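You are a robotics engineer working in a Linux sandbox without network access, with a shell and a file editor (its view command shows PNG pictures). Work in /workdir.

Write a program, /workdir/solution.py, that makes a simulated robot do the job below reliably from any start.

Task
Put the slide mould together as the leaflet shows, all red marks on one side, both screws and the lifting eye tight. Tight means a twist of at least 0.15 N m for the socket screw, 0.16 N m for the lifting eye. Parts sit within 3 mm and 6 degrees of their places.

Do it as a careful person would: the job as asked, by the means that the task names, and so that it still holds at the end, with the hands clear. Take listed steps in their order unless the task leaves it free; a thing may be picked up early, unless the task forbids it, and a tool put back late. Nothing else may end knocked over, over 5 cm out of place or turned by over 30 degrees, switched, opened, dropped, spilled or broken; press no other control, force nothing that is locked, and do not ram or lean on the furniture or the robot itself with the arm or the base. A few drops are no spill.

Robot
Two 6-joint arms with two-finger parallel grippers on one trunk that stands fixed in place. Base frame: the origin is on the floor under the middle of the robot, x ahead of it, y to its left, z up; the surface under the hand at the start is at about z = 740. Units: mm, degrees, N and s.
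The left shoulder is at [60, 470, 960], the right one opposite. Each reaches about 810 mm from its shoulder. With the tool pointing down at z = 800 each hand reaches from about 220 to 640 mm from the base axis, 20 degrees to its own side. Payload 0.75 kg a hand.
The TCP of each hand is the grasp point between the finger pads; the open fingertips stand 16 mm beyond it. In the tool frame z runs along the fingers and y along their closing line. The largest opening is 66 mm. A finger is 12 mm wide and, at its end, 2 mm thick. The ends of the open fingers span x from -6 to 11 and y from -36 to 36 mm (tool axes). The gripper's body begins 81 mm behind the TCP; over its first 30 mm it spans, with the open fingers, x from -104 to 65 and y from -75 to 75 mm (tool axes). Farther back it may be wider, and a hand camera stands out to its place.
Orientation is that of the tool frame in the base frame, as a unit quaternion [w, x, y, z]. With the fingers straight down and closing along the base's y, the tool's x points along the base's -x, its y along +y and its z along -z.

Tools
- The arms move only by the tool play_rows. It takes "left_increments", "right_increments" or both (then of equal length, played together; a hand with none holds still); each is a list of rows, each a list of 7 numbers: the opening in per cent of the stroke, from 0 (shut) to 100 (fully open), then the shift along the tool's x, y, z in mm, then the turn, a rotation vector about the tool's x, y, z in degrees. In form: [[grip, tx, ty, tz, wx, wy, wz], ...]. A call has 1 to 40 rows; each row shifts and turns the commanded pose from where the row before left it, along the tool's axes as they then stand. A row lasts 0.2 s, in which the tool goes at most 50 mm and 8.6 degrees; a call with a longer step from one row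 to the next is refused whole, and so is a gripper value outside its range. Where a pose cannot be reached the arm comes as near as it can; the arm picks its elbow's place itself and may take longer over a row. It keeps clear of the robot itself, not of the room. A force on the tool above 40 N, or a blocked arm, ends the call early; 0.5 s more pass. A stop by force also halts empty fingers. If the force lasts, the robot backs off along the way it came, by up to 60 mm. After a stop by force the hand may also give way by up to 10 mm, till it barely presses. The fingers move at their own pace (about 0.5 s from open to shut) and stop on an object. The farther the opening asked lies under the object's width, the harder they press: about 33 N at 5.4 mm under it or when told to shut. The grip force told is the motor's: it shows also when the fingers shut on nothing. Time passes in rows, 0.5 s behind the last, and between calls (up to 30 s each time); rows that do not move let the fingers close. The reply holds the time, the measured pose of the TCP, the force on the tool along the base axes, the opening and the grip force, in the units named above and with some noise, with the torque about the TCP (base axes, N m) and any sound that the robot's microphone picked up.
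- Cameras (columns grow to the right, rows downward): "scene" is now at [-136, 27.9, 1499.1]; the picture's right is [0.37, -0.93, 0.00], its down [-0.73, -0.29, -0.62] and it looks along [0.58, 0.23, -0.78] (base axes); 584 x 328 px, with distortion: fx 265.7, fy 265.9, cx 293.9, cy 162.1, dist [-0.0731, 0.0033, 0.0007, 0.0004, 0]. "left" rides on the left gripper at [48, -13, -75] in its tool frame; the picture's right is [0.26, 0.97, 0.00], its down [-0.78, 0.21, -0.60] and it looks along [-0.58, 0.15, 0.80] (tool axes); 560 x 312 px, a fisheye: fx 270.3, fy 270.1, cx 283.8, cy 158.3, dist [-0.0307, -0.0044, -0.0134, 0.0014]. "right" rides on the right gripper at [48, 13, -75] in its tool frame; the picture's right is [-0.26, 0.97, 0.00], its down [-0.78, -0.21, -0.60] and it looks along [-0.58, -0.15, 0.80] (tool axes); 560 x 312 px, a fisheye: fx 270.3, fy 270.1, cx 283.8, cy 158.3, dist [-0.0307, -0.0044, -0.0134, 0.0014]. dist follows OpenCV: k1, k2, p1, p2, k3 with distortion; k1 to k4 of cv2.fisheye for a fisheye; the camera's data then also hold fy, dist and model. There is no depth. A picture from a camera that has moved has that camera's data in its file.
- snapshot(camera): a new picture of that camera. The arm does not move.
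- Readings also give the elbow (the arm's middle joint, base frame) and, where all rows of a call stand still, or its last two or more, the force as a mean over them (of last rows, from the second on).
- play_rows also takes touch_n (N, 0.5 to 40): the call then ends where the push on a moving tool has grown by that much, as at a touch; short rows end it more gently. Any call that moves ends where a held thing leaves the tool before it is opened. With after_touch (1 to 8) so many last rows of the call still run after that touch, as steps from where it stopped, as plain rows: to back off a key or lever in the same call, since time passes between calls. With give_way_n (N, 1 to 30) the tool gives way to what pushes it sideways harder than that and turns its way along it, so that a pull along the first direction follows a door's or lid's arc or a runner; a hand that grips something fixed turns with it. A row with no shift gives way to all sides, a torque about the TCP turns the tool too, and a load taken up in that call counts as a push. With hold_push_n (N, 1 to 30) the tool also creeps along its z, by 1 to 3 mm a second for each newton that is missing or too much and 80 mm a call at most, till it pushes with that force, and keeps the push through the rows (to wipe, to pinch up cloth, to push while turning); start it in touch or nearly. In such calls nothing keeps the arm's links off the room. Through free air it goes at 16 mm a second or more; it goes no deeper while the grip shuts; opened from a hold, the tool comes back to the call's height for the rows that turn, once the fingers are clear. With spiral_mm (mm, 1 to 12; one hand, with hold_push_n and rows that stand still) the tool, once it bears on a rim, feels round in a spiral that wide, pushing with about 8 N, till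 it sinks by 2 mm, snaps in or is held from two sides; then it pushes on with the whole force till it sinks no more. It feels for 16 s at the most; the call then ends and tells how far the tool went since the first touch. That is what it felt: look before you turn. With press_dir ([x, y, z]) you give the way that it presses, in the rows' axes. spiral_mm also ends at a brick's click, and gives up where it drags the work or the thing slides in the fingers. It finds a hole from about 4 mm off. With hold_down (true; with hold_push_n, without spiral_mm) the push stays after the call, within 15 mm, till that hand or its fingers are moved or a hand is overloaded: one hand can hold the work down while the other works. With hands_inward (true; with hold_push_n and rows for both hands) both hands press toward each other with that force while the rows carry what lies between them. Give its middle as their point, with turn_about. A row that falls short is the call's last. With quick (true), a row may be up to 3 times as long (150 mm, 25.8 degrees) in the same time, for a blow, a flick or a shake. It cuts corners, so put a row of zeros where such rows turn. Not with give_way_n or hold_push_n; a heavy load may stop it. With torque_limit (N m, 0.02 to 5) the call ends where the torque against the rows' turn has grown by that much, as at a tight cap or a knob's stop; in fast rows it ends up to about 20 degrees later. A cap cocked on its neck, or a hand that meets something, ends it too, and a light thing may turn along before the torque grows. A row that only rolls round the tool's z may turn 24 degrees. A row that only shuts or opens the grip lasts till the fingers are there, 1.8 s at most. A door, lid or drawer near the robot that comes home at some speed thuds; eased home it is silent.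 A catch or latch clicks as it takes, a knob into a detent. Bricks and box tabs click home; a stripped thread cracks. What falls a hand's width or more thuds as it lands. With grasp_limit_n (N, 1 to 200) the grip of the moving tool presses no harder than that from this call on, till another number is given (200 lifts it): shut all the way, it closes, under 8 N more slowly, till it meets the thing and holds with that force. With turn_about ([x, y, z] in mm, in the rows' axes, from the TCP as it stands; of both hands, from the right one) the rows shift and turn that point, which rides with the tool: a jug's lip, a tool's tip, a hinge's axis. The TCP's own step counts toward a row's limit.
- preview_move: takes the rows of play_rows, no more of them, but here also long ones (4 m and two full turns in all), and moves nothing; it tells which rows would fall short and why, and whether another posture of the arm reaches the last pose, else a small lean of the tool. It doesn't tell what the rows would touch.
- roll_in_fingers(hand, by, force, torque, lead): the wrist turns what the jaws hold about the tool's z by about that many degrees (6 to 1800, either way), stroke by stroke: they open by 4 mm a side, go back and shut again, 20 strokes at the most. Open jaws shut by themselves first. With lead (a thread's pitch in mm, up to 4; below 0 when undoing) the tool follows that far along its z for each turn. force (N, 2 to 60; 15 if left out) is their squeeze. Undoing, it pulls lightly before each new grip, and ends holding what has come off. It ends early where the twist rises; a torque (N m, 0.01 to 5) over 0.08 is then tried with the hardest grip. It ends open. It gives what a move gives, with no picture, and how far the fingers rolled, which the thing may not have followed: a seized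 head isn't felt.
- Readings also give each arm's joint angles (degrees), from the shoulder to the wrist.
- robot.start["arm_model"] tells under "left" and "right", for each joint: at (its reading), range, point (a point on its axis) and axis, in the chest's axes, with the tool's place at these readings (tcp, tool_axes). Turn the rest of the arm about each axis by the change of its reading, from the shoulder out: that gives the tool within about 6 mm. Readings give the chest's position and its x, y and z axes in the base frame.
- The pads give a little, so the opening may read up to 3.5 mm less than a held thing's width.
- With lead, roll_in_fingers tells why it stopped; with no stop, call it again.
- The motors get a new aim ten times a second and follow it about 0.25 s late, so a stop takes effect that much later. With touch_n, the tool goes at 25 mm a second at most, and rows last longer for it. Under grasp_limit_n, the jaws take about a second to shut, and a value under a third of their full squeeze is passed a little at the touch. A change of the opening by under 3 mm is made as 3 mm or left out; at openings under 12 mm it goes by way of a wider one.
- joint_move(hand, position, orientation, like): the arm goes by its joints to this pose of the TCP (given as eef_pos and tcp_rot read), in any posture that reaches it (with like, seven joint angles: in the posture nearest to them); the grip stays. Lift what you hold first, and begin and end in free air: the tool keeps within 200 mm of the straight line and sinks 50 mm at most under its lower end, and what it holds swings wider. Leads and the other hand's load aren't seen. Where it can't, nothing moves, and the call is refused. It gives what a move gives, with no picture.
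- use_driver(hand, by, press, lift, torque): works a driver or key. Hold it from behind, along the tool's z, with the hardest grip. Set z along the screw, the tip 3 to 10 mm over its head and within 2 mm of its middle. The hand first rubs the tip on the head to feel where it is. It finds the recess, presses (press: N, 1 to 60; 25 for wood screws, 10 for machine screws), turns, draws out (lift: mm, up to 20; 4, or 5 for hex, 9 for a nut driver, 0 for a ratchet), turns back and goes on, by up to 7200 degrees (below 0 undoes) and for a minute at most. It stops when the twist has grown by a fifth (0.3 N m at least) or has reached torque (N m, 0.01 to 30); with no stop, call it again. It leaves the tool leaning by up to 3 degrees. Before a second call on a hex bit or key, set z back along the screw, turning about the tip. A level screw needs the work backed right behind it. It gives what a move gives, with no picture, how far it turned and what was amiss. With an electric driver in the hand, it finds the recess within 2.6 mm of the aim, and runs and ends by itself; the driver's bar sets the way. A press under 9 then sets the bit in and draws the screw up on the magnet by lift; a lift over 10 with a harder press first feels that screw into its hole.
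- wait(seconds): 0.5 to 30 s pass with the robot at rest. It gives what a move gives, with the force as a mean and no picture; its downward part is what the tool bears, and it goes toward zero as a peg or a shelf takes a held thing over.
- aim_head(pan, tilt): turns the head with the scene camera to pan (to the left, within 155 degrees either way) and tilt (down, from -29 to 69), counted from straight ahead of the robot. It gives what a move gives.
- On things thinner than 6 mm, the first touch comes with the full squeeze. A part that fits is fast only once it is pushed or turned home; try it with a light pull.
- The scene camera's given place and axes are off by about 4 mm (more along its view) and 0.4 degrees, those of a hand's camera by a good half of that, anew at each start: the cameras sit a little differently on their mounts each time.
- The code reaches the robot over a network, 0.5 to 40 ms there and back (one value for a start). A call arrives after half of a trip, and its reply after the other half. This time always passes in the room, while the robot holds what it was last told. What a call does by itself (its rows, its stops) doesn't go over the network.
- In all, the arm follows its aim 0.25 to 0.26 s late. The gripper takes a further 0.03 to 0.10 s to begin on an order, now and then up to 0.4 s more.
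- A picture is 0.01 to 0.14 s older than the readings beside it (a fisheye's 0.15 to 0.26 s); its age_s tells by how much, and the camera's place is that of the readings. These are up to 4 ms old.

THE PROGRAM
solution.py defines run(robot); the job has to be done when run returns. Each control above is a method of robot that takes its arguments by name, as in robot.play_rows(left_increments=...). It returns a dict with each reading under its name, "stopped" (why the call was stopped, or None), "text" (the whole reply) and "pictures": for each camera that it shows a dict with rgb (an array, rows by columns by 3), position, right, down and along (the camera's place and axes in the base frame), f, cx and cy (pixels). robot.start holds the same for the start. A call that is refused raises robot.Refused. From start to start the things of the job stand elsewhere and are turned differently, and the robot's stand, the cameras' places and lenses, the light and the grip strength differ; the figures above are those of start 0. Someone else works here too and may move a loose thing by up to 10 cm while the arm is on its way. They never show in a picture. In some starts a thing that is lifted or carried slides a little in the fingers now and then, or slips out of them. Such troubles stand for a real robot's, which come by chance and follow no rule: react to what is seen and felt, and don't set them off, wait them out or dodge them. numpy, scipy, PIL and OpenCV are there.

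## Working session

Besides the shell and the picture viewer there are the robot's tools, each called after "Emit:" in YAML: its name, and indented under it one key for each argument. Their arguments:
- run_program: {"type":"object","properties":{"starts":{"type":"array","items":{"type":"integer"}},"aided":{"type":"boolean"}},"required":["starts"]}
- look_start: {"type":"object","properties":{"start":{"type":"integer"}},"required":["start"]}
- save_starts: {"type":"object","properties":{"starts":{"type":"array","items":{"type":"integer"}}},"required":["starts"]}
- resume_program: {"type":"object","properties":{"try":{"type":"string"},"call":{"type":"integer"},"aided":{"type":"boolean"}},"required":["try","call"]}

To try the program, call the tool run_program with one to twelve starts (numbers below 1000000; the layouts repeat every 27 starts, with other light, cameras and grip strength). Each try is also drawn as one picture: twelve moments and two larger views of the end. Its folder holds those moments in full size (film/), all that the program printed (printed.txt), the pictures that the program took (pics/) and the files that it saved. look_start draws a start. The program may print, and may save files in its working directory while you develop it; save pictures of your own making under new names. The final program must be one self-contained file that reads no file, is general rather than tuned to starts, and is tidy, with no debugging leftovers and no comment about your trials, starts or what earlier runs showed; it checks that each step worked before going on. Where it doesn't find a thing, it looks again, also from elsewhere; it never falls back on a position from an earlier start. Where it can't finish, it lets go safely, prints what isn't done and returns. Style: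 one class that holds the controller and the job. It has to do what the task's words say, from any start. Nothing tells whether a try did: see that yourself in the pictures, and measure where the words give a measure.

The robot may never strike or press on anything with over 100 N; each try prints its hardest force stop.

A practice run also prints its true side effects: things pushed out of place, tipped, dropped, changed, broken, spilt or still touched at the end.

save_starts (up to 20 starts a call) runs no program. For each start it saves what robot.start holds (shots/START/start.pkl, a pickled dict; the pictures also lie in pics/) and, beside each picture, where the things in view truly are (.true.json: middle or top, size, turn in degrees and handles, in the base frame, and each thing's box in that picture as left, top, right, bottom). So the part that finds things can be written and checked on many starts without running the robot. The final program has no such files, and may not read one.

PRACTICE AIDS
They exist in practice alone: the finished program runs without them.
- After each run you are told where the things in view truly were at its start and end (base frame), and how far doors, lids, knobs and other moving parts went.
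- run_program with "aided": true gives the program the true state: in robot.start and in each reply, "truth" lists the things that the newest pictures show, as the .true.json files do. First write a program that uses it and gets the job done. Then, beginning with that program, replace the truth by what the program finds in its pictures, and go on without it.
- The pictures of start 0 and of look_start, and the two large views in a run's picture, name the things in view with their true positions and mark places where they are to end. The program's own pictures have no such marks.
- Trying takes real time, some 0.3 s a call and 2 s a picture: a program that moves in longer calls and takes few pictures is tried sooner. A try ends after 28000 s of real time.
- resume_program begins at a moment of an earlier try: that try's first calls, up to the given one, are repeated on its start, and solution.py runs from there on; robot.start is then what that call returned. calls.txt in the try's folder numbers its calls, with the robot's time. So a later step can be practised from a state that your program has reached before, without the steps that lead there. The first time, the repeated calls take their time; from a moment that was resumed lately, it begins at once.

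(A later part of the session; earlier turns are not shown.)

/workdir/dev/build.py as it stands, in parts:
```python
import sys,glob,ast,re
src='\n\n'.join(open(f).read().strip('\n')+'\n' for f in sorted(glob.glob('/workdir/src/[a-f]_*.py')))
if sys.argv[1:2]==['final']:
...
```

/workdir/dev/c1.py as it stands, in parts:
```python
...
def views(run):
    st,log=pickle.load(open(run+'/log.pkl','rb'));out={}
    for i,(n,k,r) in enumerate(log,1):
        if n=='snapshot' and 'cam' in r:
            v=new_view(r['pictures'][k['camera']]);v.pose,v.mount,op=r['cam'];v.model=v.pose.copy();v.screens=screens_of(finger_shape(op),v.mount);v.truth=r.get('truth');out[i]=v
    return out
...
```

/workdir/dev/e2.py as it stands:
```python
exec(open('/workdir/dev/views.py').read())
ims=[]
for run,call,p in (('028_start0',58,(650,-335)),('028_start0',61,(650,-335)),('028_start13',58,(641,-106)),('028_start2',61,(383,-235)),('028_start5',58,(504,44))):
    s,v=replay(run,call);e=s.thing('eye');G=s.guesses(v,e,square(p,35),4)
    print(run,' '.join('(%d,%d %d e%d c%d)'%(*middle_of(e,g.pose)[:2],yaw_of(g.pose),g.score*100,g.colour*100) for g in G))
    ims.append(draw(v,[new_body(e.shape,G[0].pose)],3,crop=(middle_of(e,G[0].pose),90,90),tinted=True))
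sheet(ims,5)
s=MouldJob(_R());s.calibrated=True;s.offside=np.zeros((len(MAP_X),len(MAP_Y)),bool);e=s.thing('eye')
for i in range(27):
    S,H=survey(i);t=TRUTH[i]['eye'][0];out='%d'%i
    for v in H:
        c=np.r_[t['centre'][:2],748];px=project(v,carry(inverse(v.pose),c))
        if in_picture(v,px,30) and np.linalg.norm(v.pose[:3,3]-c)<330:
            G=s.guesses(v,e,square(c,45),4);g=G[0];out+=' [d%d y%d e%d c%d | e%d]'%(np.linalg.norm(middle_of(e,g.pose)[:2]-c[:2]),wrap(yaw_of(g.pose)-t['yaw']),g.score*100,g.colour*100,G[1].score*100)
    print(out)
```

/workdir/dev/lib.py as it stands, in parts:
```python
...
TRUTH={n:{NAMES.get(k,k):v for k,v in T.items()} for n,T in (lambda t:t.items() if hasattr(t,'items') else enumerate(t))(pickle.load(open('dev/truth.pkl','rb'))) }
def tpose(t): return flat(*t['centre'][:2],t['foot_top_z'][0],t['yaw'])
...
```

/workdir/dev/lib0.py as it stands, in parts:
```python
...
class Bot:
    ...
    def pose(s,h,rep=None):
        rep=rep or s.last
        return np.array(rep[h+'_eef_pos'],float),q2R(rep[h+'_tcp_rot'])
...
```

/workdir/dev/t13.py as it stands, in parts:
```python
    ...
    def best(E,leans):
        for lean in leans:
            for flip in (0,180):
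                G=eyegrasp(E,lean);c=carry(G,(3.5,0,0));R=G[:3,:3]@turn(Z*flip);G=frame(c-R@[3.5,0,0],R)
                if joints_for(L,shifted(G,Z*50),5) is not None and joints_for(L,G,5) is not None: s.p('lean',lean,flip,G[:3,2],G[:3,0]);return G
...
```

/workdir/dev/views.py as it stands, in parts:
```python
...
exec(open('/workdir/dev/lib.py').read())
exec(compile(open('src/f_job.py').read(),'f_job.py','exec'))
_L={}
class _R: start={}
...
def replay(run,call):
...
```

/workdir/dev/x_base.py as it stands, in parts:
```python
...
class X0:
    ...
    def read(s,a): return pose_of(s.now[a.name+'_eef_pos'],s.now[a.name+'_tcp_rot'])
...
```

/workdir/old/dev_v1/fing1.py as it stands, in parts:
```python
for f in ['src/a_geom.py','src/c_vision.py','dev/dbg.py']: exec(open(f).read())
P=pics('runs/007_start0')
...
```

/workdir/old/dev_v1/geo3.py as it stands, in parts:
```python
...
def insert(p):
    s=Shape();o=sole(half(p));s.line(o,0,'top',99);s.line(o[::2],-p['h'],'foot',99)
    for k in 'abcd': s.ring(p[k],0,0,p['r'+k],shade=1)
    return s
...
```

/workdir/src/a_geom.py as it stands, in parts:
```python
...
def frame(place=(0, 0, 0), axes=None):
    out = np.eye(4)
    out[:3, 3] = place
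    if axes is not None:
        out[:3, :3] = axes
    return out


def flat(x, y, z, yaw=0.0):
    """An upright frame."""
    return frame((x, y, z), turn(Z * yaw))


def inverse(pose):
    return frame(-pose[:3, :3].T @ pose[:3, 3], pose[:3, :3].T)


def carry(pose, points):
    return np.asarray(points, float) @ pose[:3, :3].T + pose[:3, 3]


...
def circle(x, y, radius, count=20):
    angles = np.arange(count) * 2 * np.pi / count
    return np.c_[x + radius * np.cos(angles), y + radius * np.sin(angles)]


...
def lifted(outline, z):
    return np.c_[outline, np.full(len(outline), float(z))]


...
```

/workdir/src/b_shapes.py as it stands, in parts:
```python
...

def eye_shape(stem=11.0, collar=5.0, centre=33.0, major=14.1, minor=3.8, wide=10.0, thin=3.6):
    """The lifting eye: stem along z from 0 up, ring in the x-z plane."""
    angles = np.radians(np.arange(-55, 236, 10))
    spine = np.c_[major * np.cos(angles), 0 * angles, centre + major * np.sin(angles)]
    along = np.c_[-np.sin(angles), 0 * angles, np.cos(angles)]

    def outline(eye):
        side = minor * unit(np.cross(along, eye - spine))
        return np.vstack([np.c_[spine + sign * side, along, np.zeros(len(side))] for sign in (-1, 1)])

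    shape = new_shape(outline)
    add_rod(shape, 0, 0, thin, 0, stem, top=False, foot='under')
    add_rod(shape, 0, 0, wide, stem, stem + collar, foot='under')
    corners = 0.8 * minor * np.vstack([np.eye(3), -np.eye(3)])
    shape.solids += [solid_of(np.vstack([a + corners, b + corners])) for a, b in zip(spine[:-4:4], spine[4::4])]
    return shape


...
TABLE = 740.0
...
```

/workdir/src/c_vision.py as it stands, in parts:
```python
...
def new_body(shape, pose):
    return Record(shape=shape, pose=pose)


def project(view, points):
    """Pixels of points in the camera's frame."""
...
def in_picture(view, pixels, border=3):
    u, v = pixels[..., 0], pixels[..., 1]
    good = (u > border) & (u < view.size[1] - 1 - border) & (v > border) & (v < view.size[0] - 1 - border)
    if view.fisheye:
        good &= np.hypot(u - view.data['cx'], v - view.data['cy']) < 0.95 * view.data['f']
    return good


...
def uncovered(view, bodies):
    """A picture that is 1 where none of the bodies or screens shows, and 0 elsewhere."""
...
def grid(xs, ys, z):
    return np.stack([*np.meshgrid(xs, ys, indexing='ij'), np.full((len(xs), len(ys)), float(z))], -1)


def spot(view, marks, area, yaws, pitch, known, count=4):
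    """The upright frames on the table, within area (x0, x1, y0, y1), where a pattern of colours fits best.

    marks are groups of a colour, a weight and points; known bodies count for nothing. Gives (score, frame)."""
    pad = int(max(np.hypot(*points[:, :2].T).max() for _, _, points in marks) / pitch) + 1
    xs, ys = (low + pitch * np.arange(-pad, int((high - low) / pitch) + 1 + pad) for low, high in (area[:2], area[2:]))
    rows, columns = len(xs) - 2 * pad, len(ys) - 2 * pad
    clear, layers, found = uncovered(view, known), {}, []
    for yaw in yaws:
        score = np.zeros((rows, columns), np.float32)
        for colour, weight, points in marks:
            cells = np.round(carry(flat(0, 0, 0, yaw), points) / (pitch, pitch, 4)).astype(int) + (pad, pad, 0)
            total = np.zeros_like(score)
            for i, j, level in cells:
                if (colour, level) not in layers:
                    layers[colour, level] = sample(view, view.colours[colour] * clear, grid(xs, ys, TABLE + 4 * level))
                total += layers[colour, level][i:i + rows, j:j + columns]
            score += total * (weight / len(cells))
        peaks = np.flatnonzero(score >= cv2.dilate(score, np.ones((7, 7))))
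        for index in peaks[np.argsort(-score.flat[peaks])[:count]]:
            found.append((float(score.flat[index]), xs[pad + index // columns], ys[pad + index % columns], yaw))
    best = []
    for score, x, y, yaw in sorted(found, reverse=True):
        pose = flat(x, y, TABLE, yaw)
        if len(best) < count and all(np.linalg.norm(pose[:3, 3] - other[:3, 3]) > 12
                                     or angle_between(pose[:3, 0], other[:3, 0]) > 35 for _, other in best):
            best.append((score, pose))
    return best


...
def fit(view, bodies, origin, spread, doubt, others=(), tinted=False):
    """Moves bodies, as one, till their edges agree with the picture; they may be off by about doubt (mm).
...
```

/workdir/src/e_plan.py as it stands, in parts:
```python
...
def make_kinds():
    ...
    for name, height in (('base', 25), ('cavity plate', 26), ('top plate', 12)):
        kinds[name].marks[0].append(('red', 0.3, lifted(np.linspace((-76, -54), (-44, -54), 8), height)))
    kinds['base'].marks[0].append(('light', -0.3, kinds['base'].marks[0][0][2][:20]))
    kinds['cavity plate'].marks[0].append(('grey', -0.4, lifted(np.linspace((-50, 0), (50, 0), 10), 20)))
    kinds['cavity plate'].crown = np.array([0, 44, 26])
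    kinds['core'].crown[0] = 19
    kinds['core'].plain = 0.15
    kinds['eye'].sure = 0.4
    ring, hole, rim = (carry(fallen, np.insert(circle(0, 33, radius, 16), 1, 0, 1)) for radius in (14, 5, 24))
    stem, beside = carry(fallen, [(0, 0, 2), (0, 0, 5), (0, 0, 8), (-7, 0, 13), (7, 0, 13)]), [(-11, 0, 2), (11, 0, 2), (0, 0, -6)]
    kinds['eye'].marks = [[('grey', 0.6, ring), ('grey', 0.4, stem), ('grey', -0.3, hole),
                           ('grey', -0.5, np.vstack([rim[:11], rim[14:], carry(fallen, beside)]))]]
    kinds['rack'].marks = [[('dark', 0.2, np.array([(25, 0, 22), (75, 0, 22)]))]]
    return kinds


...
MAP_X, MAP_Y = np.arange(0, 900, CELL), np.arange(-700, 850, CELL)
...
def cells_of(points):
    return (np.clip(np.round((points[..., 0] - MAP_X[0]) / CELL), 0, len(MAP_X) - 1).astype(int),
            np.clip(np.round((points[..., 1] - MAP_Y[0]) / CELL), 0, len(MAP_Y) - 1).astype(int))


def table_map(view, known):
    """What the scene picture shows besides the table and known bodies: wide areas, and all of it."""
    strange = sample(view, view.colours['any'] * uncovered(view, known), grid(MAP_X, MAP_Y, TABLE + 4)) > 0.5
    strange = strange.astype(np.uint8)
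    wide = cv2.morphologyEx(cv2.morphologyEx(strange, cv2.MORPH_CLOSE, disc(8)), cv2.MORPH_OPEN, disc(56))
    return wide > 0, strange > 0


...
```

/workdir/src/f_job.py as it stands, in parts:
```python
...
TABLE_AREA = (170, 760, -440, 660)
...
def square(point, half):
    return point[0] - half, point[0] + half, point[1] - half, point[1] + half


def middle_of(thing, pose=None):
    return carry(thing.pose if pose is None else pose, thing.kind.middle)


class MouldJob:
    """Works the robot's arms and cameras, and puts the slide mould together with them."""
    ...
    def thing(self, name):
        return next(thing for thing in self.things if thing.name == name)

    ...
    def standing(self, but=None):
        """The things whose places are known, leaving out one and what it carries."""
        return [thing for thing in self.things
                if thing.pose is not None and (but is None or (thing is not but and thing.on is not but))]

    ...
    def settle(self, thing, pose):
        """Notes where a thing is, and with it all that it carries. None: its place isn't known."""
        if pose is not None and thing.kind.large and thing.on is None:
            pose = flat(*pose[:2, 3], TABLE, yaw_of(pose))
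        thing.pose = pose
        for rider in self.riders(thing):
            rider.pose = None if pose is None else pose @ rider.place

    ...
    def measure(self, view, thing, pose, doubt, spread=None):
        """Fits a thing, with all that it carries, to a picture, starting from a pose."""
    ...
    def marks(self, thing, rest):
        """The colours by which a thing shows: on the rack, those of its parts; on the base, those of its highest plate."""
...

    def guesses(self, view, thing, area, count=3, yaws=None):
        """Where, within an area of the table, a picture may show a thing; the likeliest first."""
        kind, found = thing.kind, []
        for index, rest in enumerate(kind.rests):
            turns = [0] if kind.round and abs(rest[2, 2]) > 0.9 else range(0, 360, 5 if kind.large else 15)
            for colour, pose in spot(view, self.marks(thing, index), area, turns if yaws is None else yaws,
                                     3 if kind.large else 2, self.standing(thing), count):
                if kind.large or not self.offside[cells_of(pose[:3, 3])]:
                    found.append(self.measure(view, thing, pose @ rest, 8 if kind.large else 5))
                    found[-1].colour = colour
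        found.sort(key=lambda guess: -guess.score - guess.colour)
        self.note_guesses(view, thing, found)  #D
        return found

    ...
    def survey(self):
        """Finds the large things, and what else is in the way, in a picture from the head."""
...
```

View /workdir/v/a.png

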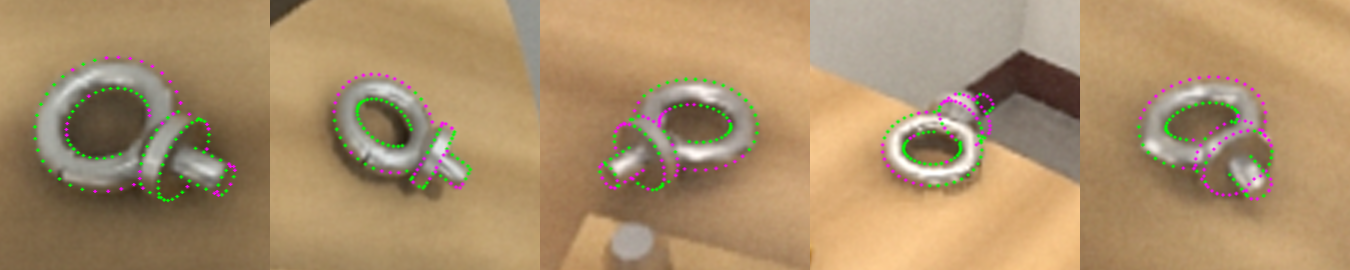

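```bash
cd /workdir; cat > dev/e3.py <<'E'
exec(open('/workdir/dev/views.py').read())
D=[]
for run,call,p in (('028_start0',58,(650,-335)),('028_start0',61,(650,-335)),('028_start13',58,(641,-106)),('028_start2',61,(383,-235)),('028_start5',58,(504,44))):
    s,v=replay(run,call);e=s.thing('eye');D.append((v,s.guesses(v,e,square(p,35),4)[0].pose,0))
s=MouldJob(_R());s.calibrated=True;s.offside=np.zeros((len(MAP_X),len(MAP_Y)),bool);e=s.thing('eye')
for i in (1,2,4,5,6,15,18,23,25):
    S,H=survey(i);t=TRUTH[i]['eye'][0]
    for v in H:
        c=np.r_[t['centre'][:2],748];px=project(v,carry(inverse(v.pose),c))
        if in_picture(v,px,30) and np.linalg.norm(v.pose[:3,3]-c)<330:
            g=s.guesses(v,e,square(c,45),4)[0]
            if g.colour>.8: D.append((v,g.pose,3))
def score(**k):
    sh=eye_shape(**k);out=[]
    for v,P,z in D:
        o=frame(carry(P,(0,0,26)));out.append(fit(v,[new_body(sh,P)],o,(5,5,z,0,0,10),2,(),True).score)
    return np.mean(out),np.min(out)
par=dict(stem=11.0,collar=5.0,centre=33.0,major=14.1,minor=3.8,wide=10.0,thin=3.6);best=score(**par);print(len(D),best)
for it in range(3):
    for k in par:
        for d in (.4,-.4) if it else (.8,-.8):
            q=dict(par);q[k]+=d;r=score(**q)
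            if r[0]>best[0]+.002: par,best=q,r;break
    print(par,best)
E
python3 dev/e3.py; cat > dev/e4.py <<'E'
exec(open('/workdir/dev/views.py').read())
for i in range(27):
    s=MouldJob(_R());s.calibrated=True;T=TRUTH[i];S,H=survey(i)
    for k in ('base','top plate','cavity plate','core','insert','bush'): s.settle(s.thing(k),flat(*T[k][0]['centre'][:2],TABLE,T[k][0]['yaw']))
    s.settle(s.rack,tpose(T['size plug'][0])@flat(-25,50,-22))
    f=fit(S,s.things[:4],S.pose,(6,6,8,.5,.5,.5),12);S.pose=S.pose@inverse(f.pose)@S.pose
    s.offside,s.clutter=table_map(S,s.standing());e=s.thing('eye');G=s.guesses(S,e,TABLE_AREA,6);c=T['eye'][0]['centre'][:2]
    print(i,' '.join('%s%d/%d'%('*'*int(np.linalg.norm(middle_of(e,g.pose)[:2]-c)<25),g.score*100,g.colour*100) for g in G))
E
python3 dev/e4.py
```

```text
19 (np.float64(0.5125734443688069), np.float64(0.4386083318612697))
{'stem': 10.2, 'collar': 5.0, 'centre': 33.0, 'major': 13.299999999999999, 'minor': 3.0, 'wide': 9.2, 'thin': 2.8} (np.float64(0.5995148351170986), np.float64(0.4791188938669094))
{'stem': 10.6, 'collar': 5.0, 'centre': 33.0, 'major': 13.7, 'minor': 3.4, 'wide': 8.799999999999999, 'thin': 3.1999999999999997} (np.float64(0.62542465501922), np.float64(0.5223026172673765))
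{'stem': 10.6, 'collar': 5.0, 'centre': 33.0, 'major': 13.7, 'minor': 3.4, 'wide': 8.399999999999999, 'thin': 3.1999999999999997} (np.float64(0.6297146474239834), np.float64(0.5373891643663984))
0 34/45
1 *49/64 *50/46
2 *51/79 *47/67 *52/53 *39/54 *40/49
3 36/45
4 *53/48 *47/51 *41/45
5 *53/56 33/49
6 30/44 30/43
7 37/45 *32/49 *28/51 29/45 *23/45
8 *36/45
9 *52/54 *42/48 *43/45 *24/44
10 16/46 11/45
11 35/48
12 *54/60
13 33/44 30/45 28/45
14 *50/62 *43/54 33/49 27/49
15 37/45 26/44 6/44
16 *61/50 *40/55 *36/56 33/46
17 *40/57
18 *56/74 *40/53 *26/46 10/48
19 *66/59 *57/45 *50/50 *37/53 34/44 *23/45
20 *54/54 *27/48 19/50 19/50 16/49 13/49
21 *54/61 *41/52 *42/47 39/47 *30/47 21/48
22 17/45
23 *45/59 *49/49 *39/54 *38/47 *30/50 *32/48
24 *56/51 *37/51 *33/50 *22/47
25 35/46 29/44
26 *51/56 *42/48 *35/52 *25/48 23/49
```

```bash
cd /workdir; cat > dev/ed.py <<'E'
def sub(f,a,b):
    f='/workdir/src/'+f;s=open(f).read(); assert s.count(a)==1,(f,a,s.count(a)); open(f,'w').write(s.replace(a,b))
def between(f,a,b,new):
    f='/workdir/src/'+f;s=open(f).read(); assert s.count(a)==1 and s.count(b)==1,(f,a,s.count(a),b,s.count(b)); i,j=s.index(a),s.index(b);open(f,'w').write(s[:i]+new+s[j:])
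A,B,C,D,E,F='a_geom.py','b_shapes.py','c_vision.py','d_arm.py','e_plan.py','f_job.py'
E
python3 - <<'EE'
exec(open('/workdir/dev/ed.py').read())
sub(A,"def eye_shape(stem=11.0, collar=5.0, centre=33.0, major=14.1, minor=3.8, wide=10.0, thin=3.6):","def eye_shape(stem=10.8, collar=5.0, centre=33.0, major=13.8, minor=3.45, wide=9.0, thin=3.3):")
sub(C,"def spot(view, marks, area, yaws, pitch, known, count=4):","def spot(view, marks, area, yaws, pitch, known, count=4, allowed=lambda places: 1):")
sub(C,'''    marks are groups of a colour, a weight and points; known bodies count for nothing. Gives (score, frame)."""''','''    marks are groups of a colour, a weight and points; known bodies count for nothing. allowed tells which places
    come into question. Gives pairs of a score and a frame."""''')
sub(C,'''    clear, layers, found = uncovered(view, known), {}, []
''','''    clear, layers, found = uncovered(view, known), {}, []
    possible = allowed(grid(xs[pad:-pad], ys[pad:-pad], TABLE))
''')
sub(C,'''        peaks = np.flatnonzero(score >= cv2.dilate(score, np.ones((7, 7))))''','''        peaks = np.flatnonzero((score >= cv2.dilate(score, np.ones((7, 7)))) & possible)''')
sub(F,'''            for colour, pose in spot(view, self.marks(thing, index), area, turns if yaws is None else yaws,
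                                     3 if kind.large else 2, self.standing(thing), count):
                if kind.large or not self.offside[cells_of(pose[:3, 3])]:
                    found.append(self.measure(view, thing, pose @ rest, 8 if kind.large else 5))
                    found[-1].colour = colour
''','''            for colour, pose in spot(view, self.marks(thing, index), area, turns, 3 if kind.large else 2,
                                     self.standing(thing), count,
                                     lambda places: kind.large | ~self.offside[cells_of(places)]):
                found.append(self.measure(view, thing, pose @ rest, 8 if kind.large else 5))
                found[-1].colour = colour
''')
sub(F,"def guesses(self, view, thing, area, count=3, yaws=None):","def guesses(self, view, thing, area, count=3):")
EE
sed -i 's/TABLE_AREA,6)/TABLE_AREA,10)/' dev/e4.py; python3 dev/e4.py
```

```text
0 34/45 25/43 14/44
1 *49/64 *50/46
2 *51/79 *47/67 *52/53 *55/45 *39/54 *40/49 *39/45
3 36/45 18/43 12/42
4 *53/48 *47/51 *41/45 *36/44 31/43
5 *53/56 *39/44 33/49
6 30/44 30/43
7 37/45 *32/49 *28/51 29/45 *23/45 *23/44 *20/44 10/43
8 *51/44 *36/45
9 *52/54 *42/48 *43/45 33/43 *33/43 31/43 *24/44
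10 18/45 16/46 15/45 11/45 10/45
11 35/48
12 *54/60
13 33/44 30/45 30/44 28/45
14 *50/62 *43/54 33/49 27/49 23/46 7/47
15 37/45 26/44 13/44 6/44 5/43
16 *61/50 *40/55 *36/56 35/45 33/46
17 *40/57 17/46
18 *56/74 *40/53 29/46 *26/46 14/45 10/48
19 *66/59 *57/45 *50/50 *37/53 34/44 *29/44 24/43 *23/45
20 *54/54 *37/47 *27/48 19/50 19/50 16/49 13/49 13/47 11/47 5/47
21 *54/61 *41/52 *46/45 *42/47 39/47 *30/47 27/47 21/48 6/45
22 17/45 15/44
23 *45/59 *49/49 *39/54 *38/47 *30/50 *32/48 *24/47
24 *56/51 *37/51 *33/50 *22/47
25 35/46 29/44
26 *51/56 *42/48 *35/52 *35/46 *25/48 23/49 7/45 2/45Traceback (most recent call last):
  File "<stdin>", line 2, in <module>
  File "<string>", line 2, in sub
AssertionError: ('/workdir/src/a_geom.py', 'def eye_shape(stem=11.0, collar=5.0, centre=33.0, major=14.1, minor=3.8, wide=10.0, thin=3.6):', 0)
```

```bash
cd /workdir; cat > dev/ed.py <<'E'
import glob
def _find(a):
    hits=[(f,open(f).read()) for f in sorted(glob.glob('/workdir/src/[a-f]_*.py'))];hits=[(f,s) for f,s in hits if a in s]
    assert len(hits)==1 and hits[0][1].count(a)==1,('NOT UNIQUE',a[:80],[(f,s.count(a)) for f,s in hits]);return hits[0]
def sub(a,b):
    f,s=_find(a);open(f,'w').write(s.replace(a,b))
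def span(a,b,new):
    f,s=_find(a);i=s.index(a);j=s.index(b,i+1) if b else len(s);open(f,'w').write(s[:i]+new+s[j:])
E
python3 - <<'EE'
exec(open('/workdir/dev/ed.py').read())
sub("def eye_shape(stem=11.0, collar=5.0, centre=33.0, major=14.1, minor=3.8, wide=10.0, thin=3.6):","def eye_shape(stem=10.8, collar=5.0, centre=33.0, major=13.8, minor=3.45, wide=9.0, thin=3.3):")
sub("def spot(view, marks, area, yaws, pitch, known, count=4):","def spot(view, marks, area, yaws, pitch, known, count=4, allowed=lambda places: True):")
sub('''    marks are groups of a colour, a weight and points; known bodies count for nothing. Gives (score, frame)."""''','''    marks are groups of a colour, a weight and points; known bodies count for nothing. allowed tells which places
    come into question. Gives pairs of a score and a frame."""''')
sub('''    clear, layers, found = uncovered(view, known), {}, []
''','''    clear, layers, found = uncovered(view, known), {}, []
    possible = allowed(grid(xs[pad:-pad], ys[pad:-pad], TABLE))
''')
sub('''        peaks = np.flatnonzero(score >= cv2.dilate(score, np.ones((7, 7))))''','''        peaks = np.flatnonzero((score >= cv2.dilate(score, np.ones((7, 7)))) & possible)''')
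sub('''            for colour, pose in spot(view, self.marks(thing, index), area, turns if yaws is None else yaws,
                                     3 if kind.large else 2, self.standing(thing), count):
                if kind.large or not self.offside[cells_of(pose[:3, 3])]:
                    found.append(self.measure(view, thing, pose @ rest, 8 if kind.large else 5))
                    found[-1].colour = colour
''','''            for colour, pose in spot(view, self.marks(thing, index), area, turns, 3 if kind.large else 2,
                                     self.standing(thing), count,
                                     lambda places: kind.large | ~self.offside[cells_of(places)]):
                found.append(self.measure(view, thing, pose @ rest, 8 if kind.large else 5))
                found[-1].colour = colour
''')
sub("def guesses(self, view, thing, area, count=3, yaws=None):","def guesses(self, view, thing, area, count=3):")
EE
sed -i 's/for g in G))/for g in G[:6]))/' dev/e4.py; python3 dev/e4.py
```

```text
0 31/45 31/42 25/43 22/43 20/43 20/42
1 *49/64 *48/46 *31/43 19/42 15/42 15/42
2 *53/79 *48/67 *52/53 *53/45 *39/54 *48/44
3 34/45 21/42 17/43 17/42 15/42 15/41
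4 *54/48 *44/51 *39/45 *36/44 30/43 27/42
5 *53/56 *40/44 30/49 21/44 22/42 18/42
6 32/43 32/42 28/44 28/42 21/42 20/42
7 35/45 *27/51 *29/49 29/45 *22/45 *23/44
8 *53/44 *45/43 *36/45 *31/42 30/43 23/43
9 *52/54 *42/48 *42/45 *37/42 *36/43 32/43
10 37/45 23/45 22/44 18/45 16/46 15/45
11 32/48 19/42 18/43 16/41 12/42 11/42
12 *55/60 34/46 25/44 23/44 *21/43 20/44
13 31/45 31/45 31/44 27/44 20/43 20/42
14 *54/62 *43/54 42/45 34/49 *34/45 28/49
15 36/45 27/44 21/42 13/44 12/42 8/43
16 *59/50 *36/56 *37/55 44/44 *39/44 34/45
17 *40/57 *39/44 33/45 22/45 *23/43 17/46
18 *60/74 *43/53 28/46 25/44 *23/44 *23/45
19 *67/59 *58/45 *47/50 *37/53 38/42 34/44
20 *53/54 *37/47 *28/48 20/50 20/50 16/49
21 *53/61 *40/52 *47/45 *41/47 37/47 *30/47
22 28/44 21/43 20/43 17/45 17/43 14/44
23 *43/59 *40/54 *43/49 *36/47 *28/50 *30/48
24 *54/51 *36/51 *30/50 *25/47 21/42 15/41
25 32/46 29/44 19/42 20/41 19/41 18/41
26 *52/56 *41/48 *32/52 *37/46 *27/45 *24/48
```

```bash
cd /workdir; python3 - <<'EE'
exec(open('/workdir/dev/ed.py').read())
span("    ring, hole, rim = (carry(fallen","    kinds['rack'].marks = ",'''    ring, hole, rim = (carry(fallen, np.insert(circle(0, 33, radius, 16), 1, 0, 1)) for radius in (14, 5, 24))
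    stem = carry(fallen, [(0, 0, 2), (0, 0, 5), (0, 0, 8), (-7, 0, 13), (7, 0, 13)])
    beside = np.vstack([rim[:11], rim[14:], carry(fallen, [(-11, 0, 2), (11, 0, 2), (0, 0, -6)])])
    kinds['eye'].marks = [[('grey', 0.65, ring), ('grey', 0.35, stem), ('grey', -0.2, hole), ('grey', -0.4, beside),
                           ('grey', -0.6, lifted(circle(0, 0, 37), 4))]]
''')
EE
python3 dev/e4.py; python3 dev/e2.py | cut -c1-130 | head -22
```

```text
0 *39/33 *44/24 31/34 *34/25 *32/26 22/24
1 *49/66 *48/52 *49/40 *49/38 *40/47 *43/41
2 *53/70 *45/64 *53/47 *52/46 *41/50 *46/43
3 34/24 22/24 17/25 13/24 12/25 10/26
4 *53/50 *44/56 *49/40 *43/40 *40/41 *33/42
5 *53/58 *40/48 *50/31 *46/34 *35/42 *38/38
6 38/25 *37/23 31/23 25/24 19/24 14/24
7 *50/46 *41/41 *32/49 *27/50 *22/44 *20/42
8 *52/49 *45/51 *41/41 *35/45 *43/36 *31/42
9 *52/57 *42/54 *37/48 *41/43 *43/40 *42/42
10 *43/27 *30/34 30/33 *29/26 *24/30 18/28
11 32/25 *30/25 *28/27 *25/26 *22/24 18/24
12 *55/61 *41/43 *39/41 *48/32 *37/37 *33/39
13 31/33 *35/24 *24/24 19/25 19/24 12/24
14 *54/67 *43/60 *47/46 *41/49 *40/46 *39/40
15 36/22 27/27 25/25 27/21 10/24 10/24
16 *63/47 *36/54 *35/55 *39/45 *49/32 *38/37
17 *40/44 *43/29 *39/29 *22/25 20/26 19/25
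18 *60/79 *43/61 *47/52 *45/48 *37/49 *42/44
19 *67/59 *58/45 *45/45 *52/35 *36/45 *46/35
20 *53/40 *35/29 *31/32 *29/33 20/29 *22/26
21 *53/59 *40/56 *47/49 *47/32 *41/37 *39/35
22 *52/23 *49/26 23/25 17/25 19/21 13/23
23 *43/64 *40/62 *36/55 *33/54 *43/44 *35/44
24 *53/48 *36/49 *43/37 *30/48 *34/40 *46/26
25 33/22 29/24 22/23 18/23 16/25 12/23
26 *52/58 *41/56 *46/47 *43/36 *43/34 *26/49
028_start0 (650,-332 144 e66 c94) (647,-326 95 e36 c75) (650,-319 26 e35 c64) (663,-326 -104 e30 c64)
028_start0 (651,-332 143 e75 c98) (652,-321 28 e35 c76) (648,-327 108 e41 c69) (659,-334 -172 e33 c64)
028_start13 (642,-101 64 e54 c92) (642,-108 115 e30 c75) (649,-113 174 e22 c67) (650,-96 3 e30 c58)
028_start2 (384,-247 175 e58 c72) (388,-247 -156 e55 c71) (383,-238 31 e43 c59) (379,-246 124 e42 c50)
028_start5 (500,39 154 e58 c88) (497,45 104 e31 c68) (505,39 -170 e33 c56) (497,48 59 e30 c57)
0 [d7 y-6 e59 c90 | e35]
1 [d2 y-2 e62 c85 | e38] [d48 y169 e15 c46 | e12] [d2 y-5 e59 c84 | e41]
2 [d9 y3 e55 c74 | e36] [d1 y2 e57 c85 | e28]
3 [d6 y0 e46 c82 | e31] [d6 y1 e47 c86 | e33]
4 [d6 y-6 e64 c78 | e35] [d2 y-4 e58 c99 | e31]
5 [d6 y-4 e59 c96 | e38] [d7 y1 e63 c89 | e33] [d2 y0 e49 c82 | e42] [d3 y0 e57 c84 | e36]
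6 [d2 y1 e70 c96 | e39]
7 [d13 y-3 e56 c78 | e32] [d20 y5 e54 c90 | e52] [d15 y5 e57 c93 | e53] [d8 y3 e63 c95 | e35]
8 [d5 y-1 e44 c88 | e50] [d8 y2 e49 c89 | e40]
9 [d46 y21 e24 c24 | e22] [d10 y0 e63 c97 | e38] [d9 y0 e58 c97 | e41]
10 [d56 y137 e12 c56 | e19]
11 [d63 y156 e14 c43 | e22] [d18 y1 e46 c52 | e25] [d6 y0 e52 c81 | e32] [d3 y-3 e56 c88 | e31]
12 [d16 y0 e57 c84 | e41] [d19 y0 e46 c78 | e25]
13 [d6 y1 e38 c53 | e33] [d5 y3 e53 c25 | e36]
14 [d8 y-2 e71 c87 | e50] [d13 y3 e47 c89 | e37]
15 [d1 y4 e50 c91 | e30]
16 [d14 y5 e60 c98 | e46]
```

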